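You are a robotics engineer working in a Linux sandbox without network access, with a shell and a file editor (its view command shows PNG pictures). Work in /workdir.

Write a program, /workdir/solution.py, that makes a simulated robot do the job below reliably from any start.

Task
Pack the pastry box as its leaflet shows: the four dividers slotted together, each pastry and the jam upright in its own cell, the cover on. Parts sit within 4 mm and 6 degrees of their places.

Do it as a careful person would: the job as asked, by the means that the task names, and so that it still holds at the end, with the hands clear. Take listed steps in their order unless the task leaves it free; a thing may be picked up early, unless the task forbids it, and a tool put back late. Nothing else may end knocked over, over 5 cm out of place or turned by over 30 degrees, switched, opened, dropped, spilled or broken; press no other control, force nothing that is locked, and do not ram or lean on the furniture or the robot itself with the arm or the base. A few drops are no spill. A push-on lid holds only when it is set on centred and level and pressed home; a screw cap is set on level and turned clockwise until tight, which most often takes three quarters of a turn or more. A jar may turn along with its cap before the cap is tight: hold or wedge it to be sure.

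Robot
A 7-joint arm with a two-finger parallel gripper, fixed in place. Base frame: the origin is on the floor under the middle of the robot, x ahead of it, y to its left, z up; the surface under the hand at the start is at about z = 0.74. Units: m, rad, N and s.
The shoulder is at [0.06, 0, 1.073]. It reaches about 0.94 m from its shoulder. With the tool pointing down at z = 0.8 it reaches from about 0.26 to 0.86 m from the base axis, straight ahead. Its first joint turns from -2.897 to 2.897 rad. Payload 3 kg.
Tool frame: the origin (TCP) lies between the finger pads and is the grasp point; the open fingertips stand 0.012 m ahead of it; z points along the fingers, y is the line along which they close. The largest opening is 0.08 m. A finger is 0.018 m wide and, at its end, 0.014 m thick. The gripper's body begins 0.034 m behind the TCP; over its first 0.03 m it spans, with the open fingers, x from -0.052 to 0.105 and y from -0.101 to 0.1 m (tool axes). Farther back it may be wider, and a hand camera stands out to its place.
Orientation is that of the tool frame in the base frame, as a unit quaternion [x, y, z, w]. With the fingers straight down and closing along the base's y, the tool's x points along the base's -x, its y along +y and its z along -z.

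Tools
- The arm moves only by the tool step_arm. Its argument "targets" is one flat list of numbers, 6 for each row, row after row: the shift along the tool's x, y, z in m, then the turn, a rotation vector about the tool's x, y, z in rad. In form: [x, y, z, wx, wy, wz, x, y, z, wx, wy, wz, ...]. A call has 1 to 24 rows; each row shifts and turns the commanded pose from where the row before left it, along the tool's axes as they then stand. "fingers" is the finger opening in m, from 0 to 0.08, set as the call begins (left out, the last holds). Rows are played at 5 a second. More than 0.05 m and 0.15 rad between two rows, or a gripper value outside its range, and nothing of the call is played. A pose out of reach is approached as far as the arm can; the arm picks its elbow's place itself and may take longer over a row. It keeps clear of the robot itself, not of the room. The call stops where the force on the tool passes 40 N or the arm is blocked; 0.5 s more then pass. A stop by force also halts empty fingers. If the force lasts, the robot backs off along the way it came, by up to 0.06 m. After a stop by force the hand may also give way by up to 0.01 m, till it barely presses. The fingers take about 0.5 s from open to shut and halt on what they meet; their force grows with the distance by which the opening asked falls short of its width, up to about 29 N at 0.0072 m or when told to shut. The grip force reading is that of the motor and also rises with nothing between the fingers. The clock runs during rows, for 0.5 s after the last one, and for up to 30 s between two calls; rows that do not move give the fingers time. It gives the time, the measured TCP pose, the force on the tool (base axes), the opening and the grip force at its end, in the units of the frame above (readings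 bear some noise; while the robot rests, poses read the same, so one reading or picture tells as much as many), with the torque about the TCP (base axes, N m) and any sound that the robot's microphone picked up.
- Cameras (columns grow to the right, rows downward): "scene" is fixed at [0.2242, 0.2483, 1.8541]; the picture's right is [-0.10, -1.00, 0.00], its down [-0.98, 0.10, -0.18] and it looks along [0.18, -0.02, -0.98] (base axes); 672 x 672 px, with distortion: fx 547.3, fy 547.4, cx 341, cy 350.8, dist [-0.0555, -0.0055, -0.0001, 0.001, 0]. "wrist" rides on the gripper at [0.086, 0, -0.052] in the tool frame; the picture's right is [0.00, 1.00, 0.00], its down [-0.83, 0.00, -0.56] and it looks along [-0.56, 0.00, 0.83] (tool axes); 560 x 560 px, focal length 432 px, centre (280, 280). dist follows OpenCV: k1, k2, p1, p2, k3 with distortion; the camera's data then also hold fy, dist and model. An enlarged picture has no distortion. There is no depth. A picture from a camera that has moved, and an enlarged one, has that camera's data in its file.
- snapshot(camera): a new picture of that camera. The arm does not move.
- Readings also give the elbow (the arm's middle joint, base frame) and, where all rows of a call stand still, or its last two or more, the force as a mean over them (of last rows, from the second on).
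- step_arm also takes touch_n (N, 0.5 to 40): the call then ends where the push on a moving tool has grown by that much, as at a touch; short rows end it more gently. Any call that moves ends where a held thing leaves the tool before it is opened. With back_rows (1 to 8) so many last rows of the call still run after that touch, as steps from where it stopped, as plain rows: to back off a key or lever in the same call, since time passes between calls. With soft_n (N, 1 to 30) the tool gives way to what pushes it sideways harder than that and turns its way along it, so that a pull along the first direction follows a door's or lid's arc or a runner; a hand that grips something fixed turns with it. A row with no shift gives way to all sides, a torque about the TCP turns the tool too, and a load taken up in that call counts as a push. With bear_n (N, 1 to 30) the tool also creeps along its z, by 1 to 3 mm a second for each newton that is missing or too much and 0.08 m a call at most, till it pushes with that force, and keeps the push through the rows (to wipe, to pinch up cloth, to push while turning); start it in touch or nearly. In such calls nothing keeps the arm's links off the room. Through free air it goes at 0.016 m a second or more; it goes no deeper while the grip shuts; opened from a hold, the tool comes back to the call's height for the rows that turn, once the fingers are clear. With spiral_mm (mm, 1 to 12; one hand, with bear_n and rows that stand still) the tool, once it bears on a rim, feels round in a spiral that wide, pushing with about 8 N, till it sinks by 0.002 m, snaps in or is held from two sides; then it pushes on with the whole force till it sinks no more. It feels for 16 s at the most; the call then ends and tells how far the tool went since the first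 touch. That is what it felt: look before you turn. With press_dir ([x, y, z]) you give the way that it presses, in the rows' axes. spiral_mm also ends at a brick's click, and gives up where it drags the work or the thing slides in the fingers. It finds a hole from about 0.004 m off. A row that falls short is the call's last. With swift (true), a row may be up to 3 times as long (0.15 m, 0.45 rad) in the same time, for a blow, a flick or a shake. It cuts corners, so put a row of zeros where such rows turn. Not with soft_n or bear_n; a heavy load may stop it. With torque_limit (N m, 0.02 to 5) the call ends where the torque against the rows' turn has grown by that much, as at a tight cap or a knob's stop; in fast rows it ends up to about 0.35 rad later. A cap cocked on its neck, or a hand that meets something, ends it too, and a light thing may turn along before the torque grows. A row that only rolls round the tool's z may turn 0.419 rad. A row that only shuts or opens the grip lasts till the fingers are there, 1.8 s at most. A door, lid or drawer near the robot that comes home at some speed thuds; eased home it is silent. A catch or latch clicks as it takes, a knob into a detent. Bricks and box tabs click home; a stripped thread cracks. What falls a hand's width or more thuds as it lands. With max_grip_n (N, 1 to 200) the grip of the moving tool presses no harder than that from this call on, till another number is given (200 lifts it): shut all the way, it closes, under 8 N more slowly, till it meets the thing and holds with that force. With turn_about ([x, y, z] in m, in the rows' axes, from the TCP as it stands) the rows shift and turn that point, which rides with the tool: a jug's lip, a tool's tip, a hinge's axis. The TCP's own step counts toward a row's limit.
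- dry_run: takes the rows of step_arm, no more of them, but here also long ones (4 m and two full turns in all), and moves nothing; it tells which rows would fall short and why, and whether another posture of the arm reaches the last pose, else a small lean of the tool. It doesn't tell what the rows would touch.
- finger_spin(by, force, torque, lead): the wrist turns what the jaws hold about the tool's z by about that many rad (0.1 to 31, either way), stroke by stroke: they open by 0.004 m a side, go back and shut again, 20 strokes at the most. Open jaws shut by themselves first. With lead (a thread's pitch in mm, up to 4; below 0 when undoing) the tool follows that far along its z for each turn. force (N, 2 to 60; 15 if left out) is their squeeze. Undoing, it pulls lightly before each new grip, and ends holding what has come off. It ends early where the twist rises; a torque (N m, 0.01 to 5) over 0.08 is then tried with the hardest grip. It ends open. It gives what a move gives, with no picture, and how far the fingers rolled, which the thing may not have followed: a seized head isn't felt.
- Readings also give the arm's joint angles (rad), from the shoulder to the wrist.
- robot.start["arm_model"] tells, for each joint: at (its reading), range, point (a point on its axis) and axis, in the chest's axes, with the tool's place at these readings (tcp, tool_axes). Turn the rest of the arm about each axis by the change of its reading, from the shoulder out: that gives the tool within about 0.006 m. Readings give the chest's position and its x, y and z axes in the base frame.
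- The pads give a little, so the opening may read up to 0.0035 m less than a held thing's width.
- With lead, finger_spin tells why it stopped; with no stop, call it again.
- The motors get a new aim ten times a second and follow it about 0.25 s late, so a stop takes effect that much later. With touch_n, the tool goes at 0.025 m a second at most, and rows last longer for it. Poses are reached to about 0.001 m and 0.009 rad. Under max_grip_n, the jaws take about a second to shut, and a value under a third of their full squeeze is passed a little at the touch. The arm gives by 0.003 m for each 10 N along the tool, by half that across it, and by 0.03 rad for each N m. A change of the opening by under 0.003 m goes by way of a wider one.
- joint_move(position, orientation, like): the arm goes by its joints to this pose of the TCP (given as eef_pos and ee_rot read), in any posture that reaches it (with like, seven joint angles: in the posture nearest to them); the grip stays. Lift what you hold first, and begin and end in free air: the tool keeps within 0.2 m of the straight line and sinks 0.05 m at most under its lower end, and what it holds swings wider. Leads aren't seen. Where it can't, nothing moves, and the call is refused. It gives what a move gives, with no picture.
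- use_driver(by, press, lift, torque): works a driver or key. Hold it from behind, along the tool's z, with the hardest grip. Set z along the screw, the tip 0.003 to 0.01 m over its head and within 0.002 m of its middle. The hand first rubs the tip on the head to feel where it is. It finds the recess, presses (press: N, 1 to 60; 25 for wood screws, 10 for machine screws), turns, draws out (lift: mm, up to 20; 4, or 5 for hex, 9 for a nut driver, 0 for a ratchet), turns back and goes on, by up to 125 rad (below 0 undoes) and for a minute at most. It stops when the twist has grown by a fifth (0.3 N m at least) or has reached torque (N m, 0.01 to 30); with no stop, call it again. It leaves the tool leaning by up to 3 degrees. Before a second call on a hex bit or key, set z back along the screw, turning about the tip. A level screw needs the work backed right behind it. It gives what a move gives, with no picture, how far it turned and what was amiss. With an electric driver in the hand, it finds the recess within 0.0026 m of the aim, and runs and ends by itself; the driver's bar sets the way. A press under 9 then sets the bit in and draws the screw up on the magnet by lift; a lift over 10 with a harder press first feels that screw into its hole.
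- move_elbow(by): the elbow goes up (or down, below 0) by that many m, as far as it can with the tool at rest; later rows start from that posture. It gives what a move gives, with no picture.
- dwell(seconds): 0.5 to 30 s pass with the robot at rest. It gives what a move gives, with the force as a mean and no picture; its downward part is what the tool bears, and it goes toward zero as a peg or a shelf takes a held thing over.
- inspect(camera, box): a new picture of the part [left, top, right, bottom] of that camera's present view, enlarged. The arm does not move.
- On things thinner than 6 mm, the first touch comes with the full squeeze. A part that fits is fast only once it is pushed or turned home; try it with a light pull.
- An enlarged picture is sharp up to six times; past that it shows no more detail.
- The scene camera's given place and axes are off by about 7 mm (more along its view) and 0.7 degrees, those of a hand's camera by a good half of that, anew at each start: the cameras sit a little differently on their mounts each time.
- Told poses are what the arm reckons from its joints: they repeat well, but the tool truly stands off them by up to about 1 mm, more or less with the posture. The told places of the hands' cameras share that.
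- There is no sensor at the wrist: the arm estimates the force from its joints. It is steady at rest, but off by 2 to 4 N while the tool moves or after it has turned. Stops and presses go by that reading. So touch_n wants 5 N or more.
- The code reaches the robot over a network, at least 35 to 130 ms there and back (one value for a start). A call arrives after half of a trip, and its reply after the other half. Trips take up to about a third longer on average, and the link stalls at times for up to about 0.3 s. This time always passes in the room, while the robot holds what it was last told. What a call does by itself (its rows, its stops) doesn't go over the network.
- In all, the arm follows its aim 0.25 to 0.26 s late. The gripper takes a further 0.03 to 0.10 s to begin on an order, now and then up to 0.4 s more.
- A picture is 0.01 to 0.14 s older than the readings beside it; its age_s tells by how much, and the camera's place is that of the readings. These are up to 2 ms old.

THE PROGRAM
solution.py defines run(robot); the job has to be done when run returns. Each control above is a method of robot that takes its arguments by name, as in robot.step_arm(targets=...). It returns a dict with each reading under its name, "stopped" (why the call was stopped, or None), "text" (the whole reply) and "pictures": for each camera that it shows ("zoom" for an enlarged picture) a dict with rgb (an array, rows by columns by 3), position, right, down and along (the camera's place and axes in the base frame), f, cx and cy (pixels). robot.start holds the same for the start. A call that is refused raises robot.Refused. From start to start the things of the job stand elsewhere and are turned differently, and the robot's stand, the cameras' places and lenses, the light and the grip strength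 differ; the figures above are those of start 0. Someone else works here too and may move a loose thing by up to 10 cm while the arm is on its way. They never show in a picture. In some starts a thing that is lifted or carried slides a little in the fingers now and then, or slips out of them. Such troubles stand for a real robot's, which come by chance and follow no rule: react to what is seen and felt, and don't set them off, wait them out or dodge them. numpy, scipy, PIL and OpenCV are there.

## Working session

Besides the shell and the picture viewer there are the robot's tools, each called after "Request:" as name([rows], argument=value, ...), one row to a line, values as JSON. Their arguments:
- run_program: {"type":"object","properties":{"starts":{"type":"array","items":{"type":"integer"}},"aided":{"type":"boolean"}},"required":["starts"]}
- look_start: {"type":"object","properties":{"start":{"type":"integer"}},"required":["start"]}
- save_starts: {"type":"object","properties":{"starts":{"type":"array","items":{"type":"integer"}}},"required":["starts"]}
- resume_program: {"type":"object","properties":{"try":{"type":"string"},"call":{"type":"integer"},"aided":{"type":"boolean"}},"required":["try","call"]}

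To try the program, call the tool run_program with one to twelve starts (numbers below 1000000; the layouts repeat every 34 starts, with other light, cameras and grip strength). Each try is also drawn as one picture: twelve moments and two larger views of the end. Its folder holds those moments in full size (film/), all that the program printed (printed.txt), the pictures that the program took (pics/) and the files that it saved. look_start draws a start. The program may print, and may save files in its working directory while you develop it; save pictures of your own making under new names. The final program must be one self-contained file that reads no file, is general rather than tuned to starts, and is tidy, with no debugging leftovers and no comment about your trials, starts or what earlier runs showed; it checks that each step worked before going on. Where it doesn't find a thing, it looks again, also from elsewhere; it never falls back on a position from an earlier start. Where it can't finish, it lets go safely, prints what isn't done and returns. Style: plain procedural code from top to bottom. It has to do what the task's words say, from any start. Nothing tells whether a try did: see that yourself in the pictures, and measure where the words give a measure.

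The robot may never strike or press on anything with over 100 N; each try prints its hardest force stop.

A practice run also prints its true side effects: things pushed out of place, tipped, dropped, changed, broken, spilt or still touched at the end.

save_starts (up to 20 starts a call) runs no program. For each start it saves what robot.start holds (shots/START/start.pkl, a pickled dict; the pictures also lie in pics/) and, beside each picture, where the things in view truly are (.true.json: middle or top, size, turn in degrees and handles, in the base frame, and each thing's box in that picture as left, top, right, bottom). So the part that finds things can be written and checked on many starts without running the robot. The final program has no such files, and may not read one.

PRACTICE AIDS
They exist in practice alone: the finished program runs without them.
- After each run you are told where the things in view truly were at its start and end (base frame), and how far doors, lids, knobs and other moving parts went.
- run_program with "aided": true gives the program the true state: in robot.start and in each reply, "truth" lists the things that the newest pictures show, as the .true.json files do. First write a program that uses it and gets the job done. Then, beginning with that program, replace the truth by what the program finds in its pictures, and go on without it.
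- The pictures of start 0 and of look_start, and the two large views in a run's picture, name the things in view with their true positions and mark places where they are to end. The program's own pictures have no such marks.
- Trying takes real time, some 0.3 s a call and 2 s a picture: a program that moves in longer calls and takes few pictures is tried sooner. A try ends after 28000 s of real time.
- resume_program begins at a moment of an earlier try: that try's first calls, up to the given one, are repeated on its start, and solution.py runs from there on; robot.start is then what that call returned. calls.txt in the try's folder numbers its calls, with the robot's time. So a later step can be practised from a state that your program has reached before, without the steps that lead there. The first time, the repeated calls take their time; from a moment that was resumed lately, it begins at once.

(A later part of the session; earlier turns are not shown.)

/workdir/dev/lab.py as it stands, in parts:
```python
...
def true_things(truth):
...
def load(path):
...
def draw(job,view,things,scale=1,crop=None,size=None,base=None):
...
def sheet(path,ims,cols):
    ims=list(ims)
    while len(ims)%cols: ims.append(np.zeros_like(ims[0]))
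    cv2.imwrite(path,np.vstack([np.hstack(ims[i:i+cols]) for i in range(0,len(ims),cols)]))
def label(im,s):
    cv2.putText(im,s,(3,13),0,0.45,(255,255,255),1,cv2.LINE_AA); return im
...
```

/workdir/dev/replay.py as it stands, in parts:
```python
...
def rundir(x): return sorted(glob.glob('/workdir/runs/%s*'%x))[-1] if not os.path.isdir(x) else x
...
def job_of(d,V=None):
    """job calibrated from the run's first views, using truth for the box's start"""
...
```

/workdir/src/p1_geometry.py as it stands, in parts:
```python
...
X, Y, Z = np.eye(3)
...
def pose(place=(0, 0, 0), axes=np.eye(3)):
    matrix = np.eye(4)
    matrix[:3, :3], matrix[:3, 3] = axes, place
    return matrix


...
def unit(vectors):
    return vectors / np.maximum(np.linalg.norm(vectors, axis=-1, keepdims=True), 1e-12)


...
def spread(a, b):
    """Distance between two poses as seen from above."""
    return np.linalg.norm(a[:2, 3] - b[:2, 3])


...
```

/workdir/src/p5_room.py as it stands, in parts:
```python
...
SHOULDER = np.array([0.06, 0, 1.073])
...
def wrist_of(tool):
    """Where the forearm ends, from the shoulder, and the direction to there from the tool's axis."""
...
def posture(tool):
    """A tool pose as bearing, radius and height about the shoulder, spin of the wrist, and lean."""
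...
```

```bash
cd /workdir; for s in 9 2 5 6; do echo == $s; grep -v "refit\|found\|hold" runs/012_start$s/debug.txt | cut -c1-170 | tail -n +3 | awk 'length>0' | grep -v "= pick_up True\|STOP stopped in row .: the force on the tool changed\|lower True" | cut -c1-150; done
```

```text
== 9
 30   59 fill 0 long divider ---------- real 82s
 30   59   find_missing long divider lost []
 36   93   = find_missing [] (13s)
 39   99   pick_up long @[314 598 752] m0.88 s0.85 err[-1 -0 -0] 0deg u0 tip-1 across90 lean0 spin1.2 r0.65 cost0.7 gap14 
 57  129   = check_laid long @[446 376 753] m0.77 s0.88 err[-0 0 -0] 0deg misfit 0.14 
 57  129 fill 1 long divider ---------- real 119s
 60  135   pick_up long @[293 576 752] m0.87 s0.86 err[-0 0 -0] 0deg u62 tip-1 across90 lean0 spin1.1 r0.65 cost1.8 gap14 
 78  165   = check_laid long @[411 338 753] m0.75 s0.88 err[-0 1 -0] 0deg misfit 0.23 
 78  165 fill 2 short divider ---------- real 143s
 81  172   pick_up short@[357 640 752] m0.76 s0.85 err[-0 -0 -0] 0deg u42 tip-1 across90 lean12 spin1.2 r0.72 cost1.6 gap14 
 99  202   = check_laid short@[406 378 753] m0.84 s0.68 err[0 1 -0] 0deg misfit 0.33 
 99  202 fill 3 short divider ---------- real 169s
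102  208   pick_up short@[336 619 752] m0.82 s0.82 err[-0 -0 -0] 0deg u42 tip-1 across90 lean0 spin1.2 r0.69 cost1.6 gap14 
120  239   = check_laid short@[453 337 753] m0.80 s0.66 err[1 1 -0] 0deg misfit 0.22 
120  239 fill 4 croissant ---------- real 191s
123  245   pick_up crois@[760 271 740] m0.74 s0.95 err[-0 -0 -0] 1deg u0 tip16 across90 lean0 spin-0.3 r0.75 cost1.4 gap53 
137  271   TRUE pastry box now [0.43, 0.36, 0.752] -42.0 0 nearest old 4 mm
137  271   TRUE long divider now [0.412, 0.34, 0.753] -42.0 0 nearest old 3 mm
137  271   TRUE long divider now [0.448, 0.379, 0.753] -42.0 0 nearest old 4 mm
137  271   TRUE short divider now [0.407, 0.381, 0.753] -132.0 180 nearest old 4 mm
137  271   TRUE mini croissant now [0.417, 0.438, 0.759] -33.0 0 nearest old 6 mm
139  272   = check_laid crois@[418 438 743] m0.78 s0.91 err[1 0 -0] -5deg misfit 0.97 
139  272 fill 4 croissant ---------- real 211s
139  272   = side_step False 
139  272 fill 4 croissant ---------- real 212s
139  272   = side_step False 
139  272 fill 5 swirl ---------- real 214s
143  286   pick_up swirl@[617 141 741] m0.85 s0.97 err[-0 1 0] u0 tip21 across0 lean0 spin1.3 r0.57 cost0.0 gap57 
159  312   = check_laid swirl@[467 401 743] m0.81 s0.94 err[1 1 -0] misfit 0.31 
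159  312 fill 6 chocolate roll ---------- real 238s
163  320   pick_up choco@[560 -46 740] m0.91 s1.00 err[0 -0 0] -1deg u0 tip17 across90 lean0 spin0.7 r0.50 cost1.1 gap54 
178  347   TRUE mini chocolate roll now [0.513, 0.357, 0.758] 138.0 0 nearest old 5 mm
180  349   = check_laid choco@[512 357 743] m0.82 s1.00 err[-1 -0 0] -1deg misfit 0.07 
180  349 fill 7 brioche ---------- real 262s
184  358   pick_up brioc@[626 353 740] m0.90 s1.00 err[-0 1 0] u0 tip27 across0 lean0 spin1.0 r0.67 cost0.0 gap34 
199  381   TRUE short divider now [0.454, 0.338, 0.753] -132.0 180 nearest old 3 mm
202  384   = check_laid brioc@[383 403 743] m0.73 s0.98 err[1 0 0] misfit 0.21 
202  384 fill 8 jam ---------- real 284s
205  393   pick_up jam@[623 253 741] m0.83 s0.95 err[-0 1 0] u0 tip22 across0 lean0 spin1.1 r0.62 cost0.2 gap56 
207  401     TRUE mini jam pot now [0.61, 0.191, 0.762] 93.0 0 nearest old 62 mm
208  401     lose jam@[623 253 741] m0.19 s1.00 err[13 62 0]
208  401   = pick_up False gap 79.9 
208  401 fill 8 jam ---------- real 293s
208  401   find_missing jam lost ['jam']
214  412   = find_missing [] (9s)
214  412   = side_step False 
214  412 fill 8 jam ---------- real 303s
214  412   = side_step False 
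214  412 fill 8 jam ---------- real 305s
214  412   = side_step False 
214  412 fill 8 jam ---------- real 307s
214  412   = side_step False 
214  412 fill 8 jam ---------- real 308s
214  412   = side_step False 
214  412 fill 8 jam ---------- real 310s
214  412   = side_step False 
214  412 fill 8 jam ---------- real 312s
214  412   = side_step False 
214  412 fill 8 jam ---------- real 314s
214  412   = side_step False 
214  412 fill 8 jam ---------- real 316s
214  412   = side_step False 
214  412 END real 317s
== 2
 30   61 fill 0 long divider ---------- real 82s
 30   61   find_missing long divider lost []
 36   93   = find_missing [] (13s)
 39   99   pick_up long @[294 647 752] m0.88 s0.87 err[1 -0 0] 0deg u0 tip-1 across90 lean0 spin1.1 r0.69 cost0.7 gap14 
 57  128   = check_laid long @[445 429 753] m0.74 s0.87 err[0 -0 0] -0deg misfit 0.16 
 57  128 fill 1 long divider ---------- real 115s
 60  136   pick_up long @[429 669 750] m0.84 s0.91 err[1 -1 0] 0deg u-10 tip-1 across90 lean21 spin1.3 r0.76 cost3.4 gap14 
 78  169   = check_laid long @[409 391 753] m0.79 s0.87 err[-0 -0 0] 0deg misfit 0.20 
 78  169 fill 2 short divider ---------- real 146s
 81  174   pick_up short@[336 689 752] m0.79 s0.82 err[0 -0 0] 0deg u0 tip-5 across90 lean0 spin1.2 r0.74 cost0.0 gap14 
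 99  205   = check_laid short@[405 432 753] m0.68 s0.83 err[-1 -1 0] -0deg misfit 0.29 
 99  205 fill 3 short divider ---------- real 169s
102  211   pick_up short@[358 710 752] m0.70 s0.85 err[1 -1 0] 0deg u0 tip-5 across90 lean7 spin1.2 r0.77 cost1.1 gap14 
114  234   TRUE long divider now [0.446, 0.432, 0.753] -44.0 0 nearest old 3 mm
114  234   TRUE long divider now [0.41, 0.394, 0.753] -44.0 0 nearest old 3 mm
120  242   = check_laid short@[452 388 753] m0.62 s0.78 err[1 -3 0] -0deg misfit 0.58 
120  242 fill 4 croissant ---------- real 191s
123  249   pick_up crois@[600 15 740] m0.75 s0.94 err[1 -0 0] -1deg u0 tip16 across90 lean0 spin-1.3 r0.54 cost1.4 gap53 
137  274   TRUE pastry box now [0.428, 0.413, 0.752] -44.0 0 nearest old 3 mm
137  274   TRUE mini croissant now [0.42, 0.492, 0.759] -38.0 0 nearest old 7 mm
139  276   = check_laid crois@[421 493 743] m0.80 s0.93 err[1 1 0] 1deg misfit 1.10 
139  276 fill 4 croissant ---------- real 211s
139  276   = side_step False 
139  276 fill 4 croissant ---------- real 212s
139  276   = side_step False 
139  276 fill 4 croissant ---------- real 214s
139  276   = side_step False 
139  276 fill 5 swirl ---------- real 215s
142  287   pick_up swirl@[757 114 740] m0.82 s0.97 err[0 -1 0] u0 tip21 across0 lean0 spin-1.7 r0.71 cost0.0 gap57 
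160  321   TRUE mini cinnamon swirl now [0.462, 0.448, 0.758] -124.0 0 nearest old 4 mm
162  323   = check_laid swirl@[463 449 743] m0.73 s0.89 err[1 1 0] misfit 1.03 
162  323 fill 5 swirl ---------- real 246s
165  329   pick_up swirl@[462 449 743] m0.73 s0.89 err[0 1 0] u0 tip21 across0 lean0 spin3.1 r0.60 cost1.3 gap57 
181  353   = check_laid swirl@[464 450 743] m0.75 s0.92 err[0 0 0] misfit 0.52 
181  353 fill 6 chocolate roll ---------- real 267s
186  368   pick_up choco@[241 383 740] m0.93 s1.00 err[0 -0 1] -1deg u0 tip20 across0 lean0 spin-1.7 r0.42 cost0.8 gap63 
196  386   STOP stopped in row 15: the held thing left the tool; the commanded pose is [0.4290 0.4147 0.8271] [0.6 -0.5 -2.2] 0.0356
196  386   TRUE short divider now [0.406, 0.436, 0.753] -134.0 177 nearest old 3 mm
198  391   put_away dropped
198  391     lose choco@[510 408 796] m0.77 s0.77 err[84 -15 44] 35deg tilt36
198  391 fill 6 chocolate roll ---------- real 286s
198  391   find_missing chocolate roll lost ['chocolate roll']
216  431   = find_missing [] (34s)
220  449   pick_up choco@[581 285 741] m0.86 s1.00 err[-0 -0 -0] -1deg u0 tip20 across0 lean0 spin2.1 r0.59 cost0.8 gap63 
234  472   TRUE mini chocolate roll now [0.511, 0.408, 0.758] -42.0 0 nearest old 3 mm
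236  473   = check_laid choco@[512 408 743] m0.75 s1.00 err[1 -0 1] -2deg misfit 0.05 
236  473 fill 7 brioche ---------- real 343s
240  485   pick_up brioc@[585 468 740] m0.91 s1.00 err[0 0 1] u0 tip27 across105 lean0 spin-0.5 r0.70 cost0.0 gap34 
256  509   = check_laid brioc@[383 456 743] m0.71 s1.00 err[0 -0 1] misfit 0.27 
256  509 fill 8 jam ---------- real 363s
260  518   pick_up jam@[614 106 741] m0.87 s0.95 err[-0 -0 0] u0 tip22 across0 lean0 spin-1.8 r0.56 cost0.0 gap56 
276  548   = lower False drop 0.0 off [-0.1 0.3 82.9] F [-1.0 2.0 -0.4] 
281  553   = lower False drop 0.0 off [-0.2 0.0 82.5] F [-0.2 -0.2 -1.0] 
286  559   = lower False drop 0.0 off [-0.3 -0.2 82.5] F [0.4 -0.7 0.5] 
286  559   put_away held
294  574     = check_laid jam@[491 561 740] m0.82 s1.00 err[-0 -0 0] misfit 39.99 
294  574 fill 8 jam ---------- real 411s
297  579   pick_up jam@[491 561 740] m0.82 s0.94 err[-0 -0 0] u0 tip22 across0 lean0 spin-0.1 r0.71 cost0.0 gap56 
311  599   = lower False drop 0.0 off [0.6 0.0 82.7] F [0.5 -0.6 -1.6] 
316  605   = lower False drop 0.0 off [-0.3 -0.1 82.4] F [-0.4 -0.5 -0.4] 
320  609   TRUE long divider now [0.448, 0.434, 0.753] -44.0 7 nearest old 3 mm
321  610   = lower False drop 0.0 off [0.1 -0.2 81.9] F [1.0 -0.8 -2.0] 
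321  610   put_away held
328  620     = check_laid jam@[490 563 740] m0.83 s1.00 err[0 0 0] misfit 40.56 
328  620 fill 8 jam ---------- real 444s
331  625   pick_up jam@[490 563 740] m0.82 s0.94 err[0 0 0] u0 tip22 across0 lean0 spin-0.1 r0.71 cost0.0 gap56 
332  628     TRUE mini jam pot now [0.512, 0.509, 0.761] 78.0 0 nearest old 58 mm
333  628     lose jam@[490 563 740] m0.17 s1.00 err[-22 54 0]
333  628   = pick_up False gap 79.5 
333  628 fill 8 jam ---------- real 448s
333  628   find_missing jam lost ['jam']
339  640   = find_missing [] (6s)
343  649   pick_up jam@[512 509 740] m0.87 s0.95 err[0 0 0] u0 tip22 across0 lean0 spin0.7 r0.68 cost0.0 gap56 
357  671   = lower False drop 0.0 off [0.5 0.3 82.4] F [0.7 -2.4 0.0] 
364  678   = lower False drop 1.9 off [-0.4 -0.3 80.3] F [0.8 -1.2 -1.5] 
369  684   = lower False drop 1.9 off [-0.7 0.2 80.0] F [-1.3 -0.5 -2.1] 
369  684   put_away held
376  694     = check_laid jam@[291 338 740] m0.79 s1.00 err[0 -0 0] misfit 39.31 
376  694 fill 8 jam ---------- real 492s
380  704   pick_up jam@[291 338 740] m0.81 s0.95 err[0 -0 0] u0 tip22 across0 lean0 spin3.0 r0.41 cost0.0 gap56 
394  724   = lower False drop 0.0 off [-0.5 -0.3 83.6] F [1.4 -0.1 -0.4] 
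399  730   = lower False drop 0.0 off [-0.0 -0.0 82.0] F [0.5 0.9 -1.1] 
404  736   = lower False drop 0.0 off [0.1 -0.5 81.4] F [-1.9 0.6 -2.1] 
404  736   put_away held
411  746     = check_laid jam@[293 339 740] m0.84 s1.00 err[0 0 0] misfit 38.81 
411  746 fill 8 jam ---------- real 528s
414  750   pick_up jam@[293 339 740] m0.80 s0.96 err[-0 0 0] u0 tip22 across0 lean0 spin3.0 r0.41 cost0.0 gap56 
430  773   = lower False drop 0.0 off [-0.1 0.1 82.0] F [-0.2 0.0 -0.5] 
435  779   = lower False drop 0.0 off [-0.1 0.0 81.6] F [-0.7 -0.3 -0.5] 
440  784   = lower False drop 0.0 off [-0.2 0.2 81.2] F [-2.1 -0.5 -1.4] 
440  784   put_away held
449  796     = check_laid jam@[294 338 740] m0.82 s1.00 err[1 0 0] misfit 38.78 
449  796 fill 8 jam ---------- real 568s
452  800   pick_up jam@[294 338 740] m0.81 s0.95 err[1 0 0] u0 tip22 across0 lean0 spin3.0 r0.41 cost0.0 gap56 
468  822   = lower False drop 0.0 off [-0.2 0.2 82.2] F [0.5 -0.5 -0.7] 
473  828   = lower False drop 0.0 off [0.1 0.4 80.7] F [0.4 1.9 0.0] 
480  836   = lower False drop 0.0 off [-0.2 -0.4 79.9] F [0.9 -0.2 -1.5] 
480  836   put_away held
485  844     TRUE mini jam pot now [0.292, 0.341, 0.761] 39.0 0 nearest old 3 mm
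487  846     = check_laid jam@[293 341 740] m0.84 s1.00 err[1 -0 0] misfit 38.73 
487  846 fill 8 jam ---------- real 605s
490  850   pick_up jam@[292 341 740] m0.82 s0.95 err[0 -0 0] u0 tip22 across0 lean0 spin3.0 r0.41 cost0.0 gap56 
504  870   = lower False drop 0.0 off [-0.3 -0.2 82.4] F [-0.2 0.1 -1.3] 
509  876   = lower False drop 0.0 off [-0.1 -1.1 81.3] F [0.0 1.3 -0.7] 
513  880   TRUE mini chocolate roll now [0.425, 0.418, 0.758] 100.0 0 nearest old 11 mm
514  881   = lower False drop 0.0 off [-0.4 -0.4 81.4] F [-1.2 -0.3 -1.1] 
514  881   put_away held
521  891     = check_laid jam@[292 339 740] m0.81 s1.00 err[0 -1 0] misfit 38.99 
521  891 fill 8 jam ---------- real 639s
524  896   pick_up jam@[292 339 740] m0.81 s0.95 err[0 -1 0] u0 tip22 across0 lean0 spin3.0 r0.41 cost0.0 gap56 
538  916   = lower False drop 0.0 off [0.1 -0.1 70.5] F [-0.2 0.9 -1.5] 
545  924   = lower False drop 0.5 off [-0.0 0.1 70.1] F [-0.4 0.3 -2.7] 
550  930   = lower False drop 0.5 off [-0.1 -0.2 68.8] F [-0.2 0.2 -1.4] 
550  930   put_away held
559  945     = check_laid jam@[292 338 740] m0.84 s1.00 err[0 0 0] misfit 39.02 
559  945 fill 8 jam ---------- real 681s
562  949   pick_up jam@[292 338 740] m0.81 s0.96 err[0 0 0] u0 tip22 across0 lean0 spin1.4 r0.41 cost0.0 gap56 
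576  972   = lower False drop 0.0 off [-0.0 0.3 70.3] F [0.7 -1.5 0.1] (4s)
581  978   = lower False drop 0.0 off [-0.2 0.0 70.4] F [0.6 -1.0 -1.7] 
586  984   = lower False drop 0.0 off [0.0 0.0 69.7] F [1.0 1.2 -1.8] 
586  984   put_away held
591  992     TRUE mini jam pot now [0.289, 0.337, 0.761] -142.0 0 nearest old 3 mm
593  994     = check_laid jam@[289 337 740] m0.86 s1.00 err[0 -0 0] misfit 39.84 
593  994 END real 720s
== 5
 30   58 fill 0 long divider ---------- real 79s
 30   58   find_missing long divider lost []
 36   91   = find_missing [] (13s)
 39   97   pick_up long @[221 717 752] m0.85 s0.88 err[-2 -1 -0] 0deg u0 tip-1 across90 lean0 spin1.0 r0.74 cost0.7 gap14 
 57  125   = check_laid long @[270 458 753] m0.84 s0.87 err[-1 -1 -0] -0deg misfit 0.30 
 57  125 fill 1 long divider ---------- real 112s
 60  132   pick_up long @[243 739 752] m0.83 s0.88 err[-1 -0 -0] 0deg u0 tip-1 across90 lean0 spin1.0 r0.76 cost0.7 gap14 
 78  161   = check_laid long @[321 443 753] m0.71 s0.88 err[-1 2 -0] 0deg misfit 0.24 
 78  161 fill 2 short divider ---------- real 134s
 81  168   pick_up short@[264 760 752] m0.76 s0.82 err[-1 -0 -0] 0deg u-10 tip-1 across90 lean0 spin1.1 r0.78 cost1.5 gap14 
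 95  193   TRUE long divider now [0.32, 0.443, 0.753] -109.0 0 nearest old 3 mm
101  201   = check_laid short@[284 421 753] m0.83 s0.70 err[-1 -1 -0] 0deg misfit 0.24 
101  201 fill 3 short divider ---------- real 160s
104  207   pick_up short@[285 781 752] m0.79 s0.93 err[-1 0 -0] 0deg u-10 tip-5 across90 lean7 spin1.1 r0.81 cost2.1 gap14 
122  239   = check_laid short@[304 481 753] m0.79 s0.82 err[-2 1 -0] 0deg misfit 0.25 
122  239 fill 4 croissant ---------- real 183s
126  248   pick_up crois@[387 606 740] m0.75 s1.00 err[-1 0 -0] 2deg u0 tip16 across90 lean0 spin-1.3 r0.69 cost1.4 gap53 
142  273   TRUE pastry box now [0.293, 0.451, 0.752] 70.0 0 nearest old 4 mm
142  273   TRUE long divider now [0.268, 0.46, 0.753] -110.0 0 nearest old 3 mm
142  273   TRUE mini croissant now [0.224, 0.407, 0.759] 68.0 0 nearest old 7 mm
144  275   = check_laid crois@[223 408 743] m0.72 s0.89 err[-1 1 -0] 1deg misfit 0.64 
144  275 fill 5 swirl ---------- real 204s
147  282   pick_up swirl@[553 270 741] m0.86 s0.99 err[-1 0 0] u0 tip21 across0 lean0 spin1.1 r0.56 cost0.0 gap57 
165  310   = check_laid swirl@[242 467 743] m0.68 s0.91 err[-2 -0 -0] misfit 0.37 
165  310 fill 6 chocolate roll ---------- real 226s
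169  318   pick_up choco@[658 181 740] m0.90 s0.99 err[-1 1 0] -0deg u0 tip20 across0 lean0 spin-1.2 r0.62 cost0.6 gap63 
183  342   TRUE mini chocolate roll now [0.263, 0.528, 0.758] -108.0 0 nearest old 3 mm
185  344   = check_laid choco@[263 527 743] m0.79 s0.95 err[0 -1 0] -2deg misfit 0.05 
185  344 fill 7 brioche ---------- real 246s
188  350   pick_up brioc@[344 255 740] m0.95 s1.00 err[-1 0 0] u0 tip27 across60 lean0 spin-1.3 r0.38 cost0.0 gap34 
204  373   = check_laid brioc@[271 390 743] m0.77 s1.00 err[-0 -0 0] misfit 0.27 
204  373 fill 8 jam ---------- real 264s
204  373   = side_step False 
204  373 fill 8 jam ---------- real 265s
204  373   = side_step False 
204  373 fill 8 jam ---------- real 265s
204  373   = side_step False 
204  373 fill 8 jam ---------- real 265s
204  373   = side_step False 
204  373 fill 8 jam ---------- real 265s
204  373   = side_step False 
204  373 fill 8 jam ---------- real 265s
204  373   = side_step False 
204  373 fill 8 jam ---------- real 265s
204  373   = side_step False 
204  373 fill 8 jam ---------- real 265s
204  373   = side_step False 
204  373 fill 8 jam ---------- real 265s
204  373   = side_step False 
204  373 fill 8 jam ---------- real 265s
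204  373   = side_step False 
204  373 END real 265s
== 6
 30   59 fill 0 long divider ---------- real 82s
 30   59   find_missing long divider lost []
 36   94   = find_missing [] (14s)
 40  103   pick_up long @[357 547 750] m0.46 s0.66 err[95 -131 -2] 74deg u0 tip-5 across90 lean0 spin-0.6 r0.62 cost0.3 gap14 
 42  106     lose long @[357 547 750] m0.22 s0.30 err[95 -131 -2] 74deg
 42  106   = pick_up False gap 79.9 
 42  106 fill 0 long divider ---------- real 103s
 42  106   find_missing long divider lost ['long divider']
 48  119   = find_missing [] (7s)
 51  126   pick_up long @[280 704 752] m0.87 s0.85 err[1 -0 0] 0deg u0 tip-1 across90 lean0 spin1.1 r0.74 cost0.7 gap14 
 69  157   = check_laid long @[379 500 753] m0.81 s0.86 err[1 1 0] -0deg misfit 0.22 
 69  157 fill 1 long divider ---------- real 133s
 72  163   pick_up long @[262 679 752] m0.84 s0.85 err[0 1 0] 0deg u0 tip-1 across90 lean0 spin1.1 r0.71 cost0.7 gap14 
 90  194   = check_laid long @[404 453 753] m0.75 s0.88 err[-0 -0 0] 0deg misfit 0.02 
 90  194 fill 2 short divider ---------- real 154s
 93  200   pick_up short@[301 725 752] m0.69 s0.83 err[0 -0 0] 0deg u0 tip-5 across90 lean0 spin1.1 r0.76 cost0.1 gap14 
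111  229   = check_laid short@[363 463 753] m0.84 s0.68 err[-0 1 0] -0deg misfit 0.48 
111  229 fill 3 short divider ---------- real 176s
114  235   pick_up short@[323 746 752] m0.78 s0.84 err[1 -0 0] 0deg u0 tip-5 across90 lean0 spin1.1 r0.79 cost1.0 gap14 
132  265   = check_laid short@[419 492 753] m0.87 s0.80 err[1 -0 0] 0deg misfit 0.22 
132  265 fill 4 croissant ---------- real 196s
136  273   pick_up crois@[640 292 742] m0.69 s0.99 err[0 0 1] -1deg u0 tip16 across90 lean0 spin-0.7 r0.65 cost1.4 gap53 
152  299   TRUE mini croissant now [0.308, 0.491, 0.759] 21.0 0 nearest old 7 mm
154  300   = check_laid crois@[308 491 743] m0.77 s0.88 err[0 0 0] 2deg misfit 1.01 
154  300 fill 4 croissant ---------- real 218s
154  300   = side_step False 
154  300 fill 4 croissant ---------- real 220s
154  300   = side_step False 
154  300 fill 5 swirl ---------- real 221s
158  311   pick_up swirl@[699 394 740] m0.78 s0.98 err[0 1 0] u0 tip21 across0 lean0 spin1.0 r0.75 cost0.0 gap57 
176  339   = check_laid swirl@[365 524 743] m0.77 s0.89 err[-0 1 0] misfit 0.18 
176  339 fill 6 chocolate roll ---------- real 245s
180  349   pick_up choco@[604 177 742] m0.86 s1.00 err[1 1 0] 0deg u0 tip17 across90 lean0 spin-0.9 r0.57 cost1.1 gap54 
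194  373   TRUE mini chocolate roll now [0.419, 0.554, 0.758] 29.0 0 nearest old 6 mm
196  375   = check_laid choco@[420 554 743] m0.76 s1.00 err[1 -0 1] -1deg misfit 0.25 
196  375 fill 7 brioche ---------- real 267s
200  384   pick_up brioc@[548 51 740] m0.95 s1.00 err[0 -0 1] u0 tip27 across0 lean0 spin-1.7 r0.49 cost0.0 gap34 
217  416   = check_laid brioc@[334 448 743] m0.77 s1.00 err[0 1 1] misfit 0.36 
217  416 fill 8 jam ---------- real 292s
221  428   pick_up jam@[725 188 740] m0.87 s0.86 err[0 -1 0] u0 tip22 across45 lean0 spin-1.1 r0.69 cost0.0 gap56 
238  456   = check_laid jam@[391 477 743] m0.81 s0.93 err[1 0 0] misfit 0.08 
238  456 fill 9 brioche ---------- real 316s
241  462   pick_up brioc@[355 252 740] m0.94 s1.00 err[0 0 1] u0 tip27 across0 lean0 spin0.9 r0.39 cost0.0 gap34 
255  482   = lower False drop 0.0 off [-8.5 -40.0 110.4] F [1.4 0.2 -0.9] 
260  486   = lower False drop 0.0 off [-6.0 -39.9 148.2] F [-1.1 2.7 -0.5] 
265  490   = lower False drop 0.0 off [-4.2 -38.6 178.9] F [-0.8 -1.4 -1.0] 
265  490   put_away held
272  501     = check_laid brioc@[379 303 740] m0.78 s1.00 err[0 -0 1] misfit 37.60 
272  501 fill 9 brioche ---------- real 345s
275  505   pick_up brioc@[379 303 740] m0.91 s1.00 err[0 -0 1] u0 tip27 across0 lean0 spin1.3 r0.44 cost0.0 gap34 
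289  526   = lower False drop 0.0 off [-6.5 -40.5 112.0] F [0.5 1.1 -1.5] 
294  530   = lower False drop 0.0 off [-6.6 -39.5 149.3] F [-1.5 -0.5 0.8] 
299  534   = lower False drop 0.0 off [-6.2 -38.8 187.3] F [2.2 2.4 -0.2] 
299  534   put_away held
306  545     = check_laid brioc@[380 302 740] m0.80 s1.00 err[1 -0 1] misfit 37.71 
306  545 fill 9 brioche ---------- real 374s
309  550   pick_up brioc@[379 303 740] m0.91 s0.99 err[0 1 1] u0 tip27 across0 lean0 spin1.3 r0.44 cost0.0 gap34 
323  569   = lower False drop 0.0 off [-6.3 -40.6 110.8] F [-1.4 1.4 0.2] 
328  573   = lower False drop 0.0 off [-6.1 -40.8 148.0] F [-0.6 0.0 -0.8] 
333  577   = lower False drop 0.0 off [-5.4 -39.7 186.4] F [0.5 -1.3 0.0] 
333  577   put_away held
340  588     = check_laid brioc@[379 302 740] m0.78 s1.00 err[1 -1 1] misfit 37.61 
340  588 fill 9 brioche ---------- real 402s
343  593   pick_up brioc@[379 303 740] m0.91 s0.99 err[1 0 1] u0 tip27 across0 lean0 spin1.3 r0.44 cost0.0 gap34 
357  613   = lower False drop 0.0 off [-7.2 -39.7 109.9] F [-2.8 -1.7 0.5] 
362  616   = lower False drop 0.0 off [-5.0 -39.5 147.8] F [-0.2 -0.8 0.8] 
367  621   = lower False drop 0.0 off [-2.5 -37.8 178.5] F [-0.3 1.4 -1.6] 
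367  621   put_away held
374  631     = check_laid brioc@[380 302 740] m0.78 s1.00 err[1 -1 1] misfit 37.69 
374  631 fill 9 brioche ---------- real 430s
377  636   pick_up brioc@[379 303 740] m0.90 s0.99 err[0 -0 1] u0 tip27 across0 lean0 spin1.3 r0.44 cost0.0 gap34 
391  655   = lower False drop 0.0 off [-6.5 -39.8 110.8] F [-2.5 0.0 -2.4] 
396  660   = lower False drop 0.0 off [-7.5 -39.2 141.5] F [-0.1 -0.1 1.9] 
401  664   = lower False drop 0.0 off [-6.8 -37.7 169.8] F [2.2 1.3 1.2] 
401  664   put_away held
408  674     = check_laid brioc@[379 303 740] m0.79 s1.00 err[1 -0 1] misfit 37.58 
408  674 fill 9 brioche ---------- real 458s
411  679   pick_up brioc@[379 303 740] m0.92 s0.99 err[1 -0 1] u0 tip27 across0 lean0 spin1.3 r0.44 cost0.0 gap34 
425  699   = lower False drop 0.0 off [-7.4 -39.7 110.5] F [-0.9 3.6 -3.8] 
430  703   = lower False drop 0.0 off [-7.8 -40.0 147.6] F [0.0 -0.8 -0.2] 
435  707   = lower False drop 0.0 off [-6.2 -38.7 184.8] F [-1.4 -2.1 0.7] 
435  707   put_away held
442  717     = check_laid brioc@[379 302 740] m0.78 s1.00 err[0 -1 1] misfit 37.67 
442  717 fill 9 brioche ---------- real 484s
445  722   pick_up brioc@[379 303 740] m0.91 s0.99 err[-0 0 1] u0 tip27 across0 lean0 spin1.3 r0.44 cost0.0 gap34 
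459  743   = lower False drop 0.0 off [-6.7 -40.3 111.7] F [0.9 0.4 0.0] 
464  747   = lower False drop 0.0 off [-6.7 -39.5 149.5] F [-2.5 1.3 0.4] 
469  751   = lower False drop 0.0 off [-6.3 -38.4 180.2] F [1.3 -0.5 0.2] 
469  751   put_away held
476  762     = check_laid brioc@[379 302 740] m0.78 s1.00 err[0 -1 1] misfit 37.63 
476  762 fill 9 brioche ---------- real 513s
479  767   pick_up brioc@[379 303 740] m0.89 s0.99 err[-0 0 1] u0 tip27 across0 lean0 spin1.3 r0.44 cost0.0 gap34 
493  786   = lower False drop 0.0 off [-7.7 -39.4 109.5] F [-2.1 -2.3 1.1] 
498  790   = lower False drop 0.0 off [-6.7 -38.9 147.6] F [1.7 0.6 0.3] 
503  794   = lower False drop 0.0 off [-5.4 -38.1 179.0] F [-0.2 0.7 -1.6] 
503  794   put_away held
510  805     = check_laid brioc@[380 302 740] m0.76 s1.00 err[1 -1 1] misfit 37.71 
510  805 fill 9 brioche ---------- real 540s
513  810   pick_up brioc@[379 303 740] m0.87 s1.00 err[0 -0 1] u0 tip27 across0 lean0 spin1.3 r0.44 cost0.0 gap34 
527  829   = lower False drop 0.0 off [-6.2 -40.2 110.9] F [-2.9 0.5 0.1] 
532  833   = lower False drop 0.0 off [-4.6 -40.4 148.1] F [1.4 -0.2 1.6] 
537  837   = lower False drop 0.0 off [-3.6 -38.3 179.5] F [0.8 0.3 -2.4] 
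537  837   put_away held
544  848     = check_laid brioc@[379 303 740] m0.76 s1.00 err[1 -0 1] misfit 37.51 
544  848 fill 9 brioche ---------- real 570s
547  852   pick_up brioc@[379 303 740] m0.87 s1.00 err[1 0 1] u0 tip27 across0 lean0 spin1.3 r0.44 cost0.0 gap34 
561  872   = lower False drop 0.0 off [-7.3 -40.2 110.3] F [1.8 0.9 -2.2] 
566  876   = lower False drop 0.0 off [-7.6 -40.1 148.1] F [2.1 0.7 -2.3] 
573  881   = lower False drop 0.0 off [-4.8 -40.9 187.5] F [-0.9 0.6 -0.1] 
573  881   put_away held
580  892     = check_laid brioc@[379 303 740] m0.71 s1.00 err[1 -1 1] misfit 37.38 
580  892 END real 599s
```

```bash
cd /workdir; grep -n "jam" runs/012_start9/debug.txt | cut -c1-140 | head -12; grep "found jam" runs/012_start5/debug.txt; echo; sed -n '/fill 4 croissant/,/fill 4/p' runs/012_start9/debug.txt | cut -c1-150 | head -14; echo; sed -n '/fill 9 brioche/,/put_away/p' runs/012_start6/debug.txt | cut -c1-170 | head -16; echo;  sed -n '/^196/,/^220/p' runs/012_start2/debug.txt | cut -c1-170 | head -20; grep "^ 36\|^ 3[0-9]" runs/012_start6/debug.txt | tail -9
```

```text
17: 30   59   found jam@[623 253 741] m0.62 s1.00 err[0 1 0]
140:202  384 fill 8 jam ---------- real 284s
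141:205  393   pick_up jam@[623 253 741] m0.83 s0.95 err[-0 1 0] u0 tip22 across0 lean0 spin1.1 r0.62 cost0.2 gap56 
142:207  401     TRUE mini jam pot now [0.61, 0.191, 0.762] 93.0 0 nearest old 62 mm
143:208  401     refit approach False jam@[623 253 741] m0.19 s1.00 err[13 62 0] moved 0.0 0.0
144:208  401     lose jam@[623 253 741] m0.19 s1.00 err[13 62 0]
146:208  401 fill 8 jam ---------- real 293s
147:208  401   find_missing jam lost ['jam']
148:214  412     found jam@[609 191 783] m0.72 s1.00 err[-1 -0 0]
151:214  412 fill 8 jam ---------- real 303s
153:214  412 fill 8 jam ---------- real 305s
155:214  412 fill 8 jam ---------- real 307s
 30   58   found jam@[22 959 740] m0.68 s0.58 err[-479 728 -1]

120  239 fill 4 croissant ---------- real 191s
123  245   pick_up crois@[760 271 740] m0.74 s0.95 err[-0 -0 -0] 1deg u0 tip16 across90 lean0 spin-0.3 r0.75 cost1.4 gap53 
125  249     refit approach True crois@[760 272 740] m0.73 s1.00 err[-0 1 -0] 1deg moved 0.7 0.9
125  249     refit approach True pan@[617 141 740] m0.73 s0.37 err[-0 1 -1] 0deg moved 0.1 0.0
131  259     refit pick_up True crois@[760 272 740] m0.59 s0.81 err[0 1 -0] -7deg tilt1 moved 0.5 5.3
132  260   = pick_up True gap 35.7 (8s)
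134  266   hold crois@[417 437 794] m0.65 s0.81 err[-0 1 0] -8deg tilt3 gap 35.7 
134  266   refit hover_over True box@[429 357 740] m0.84 s0.29 err[-0 0 0] 0deg moved 0.1 0.1
136  269   = lower True drop 6.7 off [-0.1 -0.5 -0.1] F [-0.7 0.3 0.9] 
137  271   TRUE pastry box now [0.43, 0.36, 0.752] -42.0 0 nearest old 4 mm
137  271   TRUE long divider now [0.412, 0.34, 0.753] -42.0 0 nearest old 3 mm
137  271   TRUE long divider now [0.448, 0.379, 0.753] -42.0 0 nearest old 4 mm
137  271   TRUE short divider now [0.407, 0.381, 0.753] -132.0 180 nearest old 4 mm
137  271   TRUE mini croissant now [0.417, 0.438, 0.759] -33.0 0 nearest old 6 mm

238  456 fill 9 brioche ---------- real 316s
241  462   pick_up brioc@[355 252 740] m0.94 s1.00 err[0 0 1] u0 tip27 across0 lean0 spin0.9 r0.39 cost0.0 gap34 
243  465     refit approach True brioc@[356 252 740] m0.80 s1.00 err[1 -0 1] moved 0.6 0.0
243  465     refit approach True pan@[581 246 740] m0.94 s0.29 err[-0 -0 -0] 0deg moved 0.1 0.1
249  474     refit pick_up True brioc@[356 252 740] m0.74 s0.71 err[1 -0 -0] tilt1 moved 0.4 0.0
250  476   = pick_up True gap 17.8 (8s)
252  479   hold brioc@[438 468 814] m0.77 s0.72 err[1 1 -0] tilt1 gap 17.8 
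252  479   refit hover_over True box@[390 477 740] m0.91 s0.32 err[0 -0 1] 0deg moved 0.2 0.1
255  482   = lower False drop 0.0 off [-8.5 -40.0 110.4] F [1.4 0.2 -0.9] 
257  483   hold brioc@[438 467 854] m0.71 s0.71 err[0 0 0] tilt1 gap 17.8 
257  483   refit hover_over True box@[390 477 740] m0.88 s0.44 err[0 -0 1] 0deg moved 0.1 0.1
260  486   = lower False drop 0.0 off [-6.0 -39.9 148.2] F [-1.1 2.7 -0.5] 
262  487   hold brioc@[440 469 892] m0.73 s0.71 err[0 0 0] tilt1 gap 17.8 
262  487   refit hover_over True box@[390 477 740] m0.95 s0.48 err[0 -0 1] 0deg moved 0.2 0.0
265  490   = lower False drop 0.0 off [-4.2 -38.6 178.9] F [-0.8 -1.4 -1.0] 
265  490   put_away held

196  386   STOP stopped in row 15: the held thing left the tool; the commanded pose is [0.4290 0.4147 0.8271] [0.6 -0.5 -2.2] 0.0356
196  386   TRUE short divider now [0.406, 0.436, 0.753] -134.0 177 nearest old 3 mm
198  391   put_away dropped
198  391     lose choco@[510 408 796] m0.77 s0.77 err[84 -15 44] 35deg tilt36
198  391 fill 6 chocolate roll ---------- real 286s
198  391   find_missing chocolate roll lost ['chocolate roll']
216  431     found choco@[-227 892 764] m0.74 s0.53 err[-664 480 -4] 34deg tilt36
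216  431   = find_missing [] (34s)
220  449   refit refresh True brioc@[587 471 740] m0.68 s0.21 err[2 3 1] moved 2.8 0.0
 30   59 = get_bearings missing ['long divider', 'short divider'] (82s)
 30   59 fill 0 long divider ---------- real 82s
 30   59   find_missing long divider lost []
 36   94     found rack@[290 715 740] m0.89 s1.00 
 36   94     found long @[357 547 750] m0.89 s0.29 err[95 -131 -2] 74deg
 36   94     found long @[280 704 752] m0.85 s0.88 err[1 -0 0] 0deg
 36   94     found short@[322 746 752] m0.83 s0.87 err[0 0 0] 0deg
 36   94     found short@[301 725 752] m0.78 s0.84 err[-0 -0 0] 0deg
 36   94   = find_missing [] (14s)
```

```bash
cd /workdir; python - <<'E'
import pickle,numpy as np
L=pickle.load(open('runs/012_start6/calls.pkl','rb'))
for i in (250,251,253,254,255):
    n,k,r=L[i]; print(i,n,len(k['targets'])//6,np.round(np.array(k['targets']).reshape(-1,6).sum(0),3),r['eef_pos'],r['joint angles'],r['stopped'])
print(L[251][2]['text']); print(L[254][2]['text'][-500:])
E
cat > dev/t15.py <<'E'
exec(open('dev/lab.py').read())
job,V,T=job_of(sys.argv[1]); kind=sys.argv[2]; ims=[]
for n in map(int,sys.argv[3:]):
    v=V[n]; C=[t for t in true_things(v.truth) if t.kind==kind]
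    t=min(C,key=lambda t:spread(t.pose,v.tool)); job.things=[]
    ims.append(label(draw(job,v,[t],crop=(t.pose[:3,3]+.015*Z,.04),size=450),str(n)))
sheet('view/a.png',ims,4)
E
python dev/t15.py 012_start9 croissant 125 131 134 139
```

```text
250 step_arm 4 [-0.    -0.    -0.055 -0.     0.     0.   ] [0.3556, 0.2516, 0.8345] [2.372, -0.431, -1.852, 2.69, -0.944, 0.518, -0.201] None
251 step_arm 14 [-0.23  -0.146  0.    -0.001 -0.001 -0.51 ] [0.4375, 0.4676, 0.8535] [2.859, -1.616, -1.573, 1.92, -1.611, 1.585, -0.375] None
253 step_arm 3 [-0.032 -0.024  0.     0.002  0.    -0.07 ] [0.4374, 0.4671, 0.8543] [2.859, -1.613, -1.573, 1.922, -1.611, 1.583, -0.374] None
254 step_arm 5 [-0.033 -0.025  0.072  0.001 -0.001 -0.07 ] [0.437, 0.4673, 0.853] [2.859, -1.613, -1.574, 1.92, -1.613, 1.583, -0.374] None
255 step_arm 4 [ 0.    0.   -0.04  0.   -0.   -0.  ] [0.4367, 0.4674, 0.8932] [2.859, -1.468, -1.571, 1.92, -1.475, 1.536, -0.375] None
t: 478.8
eef_pos: [0.4375, 0.4676, 0.8535]
ee_rot: [0.844, -0.536, -0.001, 0.0]
wrist_force: [-1.4, -1.5, 1.6]
moment: [-0.05, -0.23, 0.15]
finger_gap: 0.0178
finger_force: 5.9
joint angles: [2.859, -1.616, -1.573, 1.92, -1.611, 1.585, -0.375]
elbow: [0.3862, -0.009, 1.059]
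out of reach, approached as far as the arm can: row 9 (row 9: joint 1 at its end (1 is at the shoulder); short by 0.009 m and 0.017 rad)
joints allow a turn about the tool's z of: [2.443, -3.142]
chest position: [0.0, -0.0001, 1.0731]
chest axes: [[1.0, -0.0001, 0.0], [0.0001, 1.0, 0.0], [0.0, 0.0, 1.0]]
 0.001]
wrist_force: [0.3, -0.2, -0.2]
moment: [0.0, 0.06, 0.02]
finger_gap: 0.0178
finger_force: 6.4
joint angles: [2.859, -1.613, -1.574, 1.92, -1.613, 1.583, -0.374]
elbow: [0.3861, -0.0089, 1.0589]
out of reach, approached as far as the arm can: row 1 (row 1: joint 1 at its end (1 is at the shoulder); short by 0.027 m and 0.017 rad)
joints allow a turn about the tool's z of: [2.443, -3.142]
chest position: [0.0, -0.0001, 1.0731]
chest axes: [[1.0, 0.0, 0.0], [0.0, 1.0, 0.0], [0.0, 0.0, 1.0]]
```

View /workdir/view/a.png

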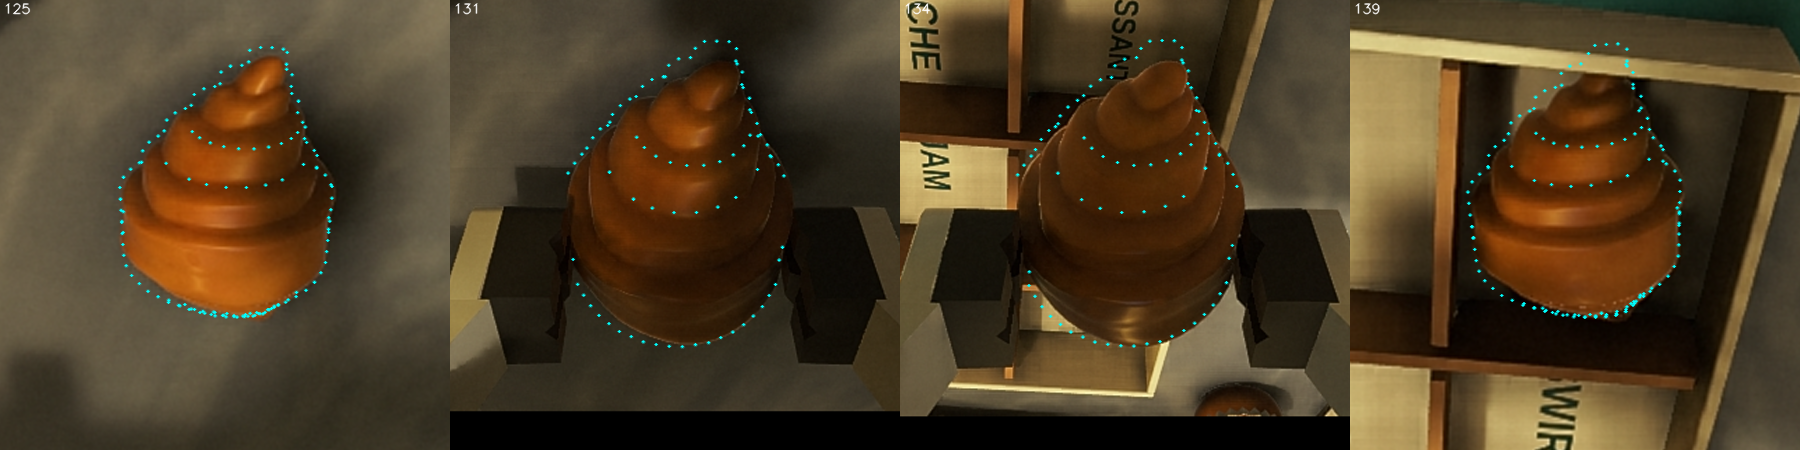

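```bash
cd /workdir; cat > dev/t16.py <<'E'
exec(open('dev/lab.py').read())
for d in sys.argv[1:]:
    L=pickle.load(open(rundir(d)+'/calls.pkl','rb')); last=9; out=[]
    for i,(n,k,r) in enumerate(L):
        if 'joint angles' not in r: continue
        T=pose(r['eef_pos'],Rotation.from_quat(r['ee_rot']).as_matrix()); w=wrist_of(T)[0]; e=np.array(r['elbow'])-SHOULDER
        up=unit(Z-(Z@unit(w))*unit(w)); side=np.cross(up,unit(w)); sw=np.arctan2(e@side,e@up); q=r['joint angles']; st=posture(T)
        if abs(sw-last)>.17 or 'out of reach' in r['text']:
            out.append('%d:sw%.2f q1 %.1f q3 %.1f q7 %.1f spin%.1f r%.2f%s'%(i,sw,q[0]-st[0],q[2],q[6],st[3],st[1],' OUT' if 'out of reach' in r['text'] else '')); last=sw
    print(d,' | '.join(out[:32]))
E
python dev/t16.py 012_start6 012_start5
```

```text
012_start6 0:sw0.00 q1 0.0 q3 -0.0 q7 0.5 spin-0.5 r0.40 | 3:sw-0.27 q1 0.6 q3 -0.5 q7 -1.6 spin1.9 r0.50 | 12:sw-0.05 q1 0.1 q3 -0.1 q7 -3.0 spin3.1 r0.55 | 14:sw0.32 q1 0.6 q3 -0.7 q7 -3.2 spin3.0 r0.66 | 21:sw0.49 q1 1.2 q3 -1.2 q7 -1.6 spin1.5 r0.58 | 25:sw0.79 q1 0.7 q3 -1.0 q7 -0.4 spin-0.0 r0.60 | 41:sw0.99 q1 1.0 q3 -1.1 q7 -0.1 spin-0.6 r0.62 | 46:sw0.42 q1 1.0 q3 -1.1 q7 -2.4 spin2.2 r0.63 | 50:sw0.93 q1 0.6 q3 -1.0 q7 -1.4 spin1.2 r0.73 | 60:sw0.51 q1 0.7 q3 -0.7 q7 -3.1 spin2.6 r0.59 | 68:sw0.33 q1 1.0 q3 -1.0 q7 -3.0 spin2.8 r0.60 | 71:sw0.93 q1 0.8 q3 -1.1 q7 -1.4 spin1.2 r0.70 | 81:sw0.54 q1 0.8 q3 -0.8 q7 -3.2 spin2.7 r0.57 | 89:sw0.35 q1 1.2 q3 -1.1 q7 -3.1 spin2.8 r0.57 | 92:sw0.97 q1 0.6 q3 -1.0 q7 -1.8 spin1.6 r0.76 | 102:sw0.76 q1 1.0 q3 -1.0 q7 -1.8 spin1.1 r0.55 | 134:sw0.99 q1 0.8 q3 -1.3 q7 0.3 spin-0.8 r0.64 | 159:sw0.77 q1 0.5 q3 -0.8 q7 -1.4 spin1.0 r0.75 | 168:sw0.55 q1 0.7 q3 -0.8 q7 -1.5 spin1.0 r0.61 | 178:sw0.74 q1 1.0 q3 -1.3 q7 0.1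 spin-0.6 r0.57 | 181:sw0.92 q1 1.1 q3 -1.2 q7 0.3 spin-0.9 r0.57 | 198:sw0.71 q1 1.4 q3 -1.6 q7 0.7 spin-1.5 r0.51 | 201:sw0.94 q1 1.4 q3 -1.3 q7 0.9 spin-1.7 r0.49 | 210:sw0.53 q1 1.0 q3 -1.0 q7 -1.4 spin0.8 r0.51 | 211:sw0.25 q1 0.6 q3 -0.5 q7 -2.9 spin2.6 r0.52 | 219:sw0.50 q1 0.8 q3 -1.0 q7 -1.1 spin0.6 r0.61 | 220:sw0.84 q1 0.6 q3 -1.1 q7 0.7 spin-1.2 r0.69 | 231:sw0.48 q1 0.7 q3 -0.7 q7 -1.5 spin1.0 r0.58 | 240:sw-0.36 q1 1.2 q3 -1.0 q7 -0.3 spin0.8 r0.38 | 251:sw-1.61 q1 2.0 q3 -1.6 q7 -0.4 spin1.1 r0.60 OUT | 253:sw-1.60 q1 2.0 q3 -1.6 q7 -0.4 spin1.1 r0.60 OUT | 254:sw-1.61 q1 2.0 q3 -1.6 q7 -0.4 spin1.1 r0.60 OUT
012_start5 0:sw-0.00 q1 -0.0 q3 0.0 q7 0.9 spin-0.9 r0.52 | 4:sw-0.31 q1 0.8 q3 -0.8 q7 -2.6 spin3.1 r0.56 | 8:sw-0.14 q1 0.4 q3 -0.4 q7 -2.8 spin3.1 r0.56 | 14:sw0.17 q1 0.5 q3 -0.5 q7 -3.2 spin3.0 r0.59 | 17:sw-0.02 q1 0.5 q3 -0.6 q7 -2.4 spin3.0 r0.49 | 25:sw0.26 q1 0.5 q3 -0.5 q7 -0.2 spin-0.0 r0.53 | 29:sw0.01 q1 0.6 q3 -0.6 q7 1.4 spin-1.5 r0.49 | 32:sw0.36 q1 0.1 q3 -0.4 q7 1.4 spin-1.6 r0.77 | 35:sw0.18 q1 0.2 q3 -0.2 q7 -1.5 spin1.6 r0.77 | 100:sw-0.02 q1 0.3 q3 -0.3 q7 -1.2 spin1.6 r0.48 | 112:sw0.17 q1 0.1 q3 -0.2 q7 -1.1 spin1.1 r0.81 | 121:sw-0.01 q1 0.1 q3 -0.1 q7 -1.2 spin1.6 r0.54 | 125:sw0.19 q1 0.1 q3 -0.3 q7 0.9 spin-1.2 r0.69 | 136:sw0.02 q1 0.1 q3 -0.1 q7 -0.1 spin0.0 r0.44 | 167:sw0.40 q1 0.6 q3 -0.8 q7 0.8 spin-1.2 r0.62 | 187:sw-0.39 q1 0.8 q3 -0.9 q7 1.2 spin-1.2 r0.38 | 189:sw0.01 q1 0.8 q3 -0.8 q7 1.2 spin-1.3 r0.38 | 193:sw0.20 q1 0.6 q3 -0.4 q7 0.8 spin-1.3 r0.38
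```

```bash
cd /workdir; python - <<'E'
import pickle,numpy as np
s=pickle.load(open('shots/6/start.pkl','rb')); m=s['arm_model']
for k,v in m.items():
    if isinstance(v,list) and isinstance(v[0],dict):
        for j in v: print(j)
    else: print(k,v)
E
cat > solution.py <<'E'
import numpy as np
def run(robot):
    def show(tag,r): print(tag,r['t'],r['eef_pos'],r['joint angles'],r['elbow'],r['stopped'],[l[:90] for l in r['text'].split('\n') if 'elbow' in l[1:] or 'reach' in l or 'allow' in l])
    show('start',robot.start)
    show('up',robot.move_elbow(by=0.3))
    show('up',robot.move_elbow(by=0.3))
    show('rest',robot.step_arm(targets=[0.]*30))
    show('out',robot.step_arm(targets=[-0.02,-0.02,0,0,0,0]*7))
    show('up',robot.move_elbow(by=0.3))
    show('rest',robot.step_arm(targets=[0.]*30))
    show('in',robot.step_arm(targets=[0.02,0.02,0,0,0,0]*7))
    show('out',robot.step_arm(targets=[-0.02,-0.02,0,0,0,0]*7))
E
```

```text
at [0.50021, -0.39235, -0.0014, 2.61747, -0.00035, 0.91647, 0.49899]
range [[-2.86234, 2.86234], [-1.72788, 1.72788], [-2.86234, 2.86234], [0.10472, 3.03687], [-2.86234, 2.86234], [-0.57596, 3.12414], [-3.64774, 2.07694]]
point [[0.06, 0.0, 0.0], [0.06, 0.0, 0.0], [-0.046, -0.0579, 0.292], [0.0209, -0.0215, 0.3235], [0.3325, 0.1484, 0.1553], [0.3325, 0.1484, 0.1553], [0.4098, 0.1905, 0.0483]]
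axis [[0.0, 0.0, 1.0], [-0.4795, 0.8775, 0.0], [-0.3355, -0.1834, 0.924], [-0.4785, 0.8781, 0.0005], [0.6966, 0.3799, -0.6086], [-0.4786, 0.878, 0.0003], [-0.0002, 0.0002, -1.0]]
slides [False, False, False, False, False, False, False]
tcp [0.4098, 0.1906, -0.0517]
tool_axes [[-1.0, -0.0001, 0.0002], [-0.0001, 1.0, 0.0002], [-0.0002, 0.0002, -1.0]]
```

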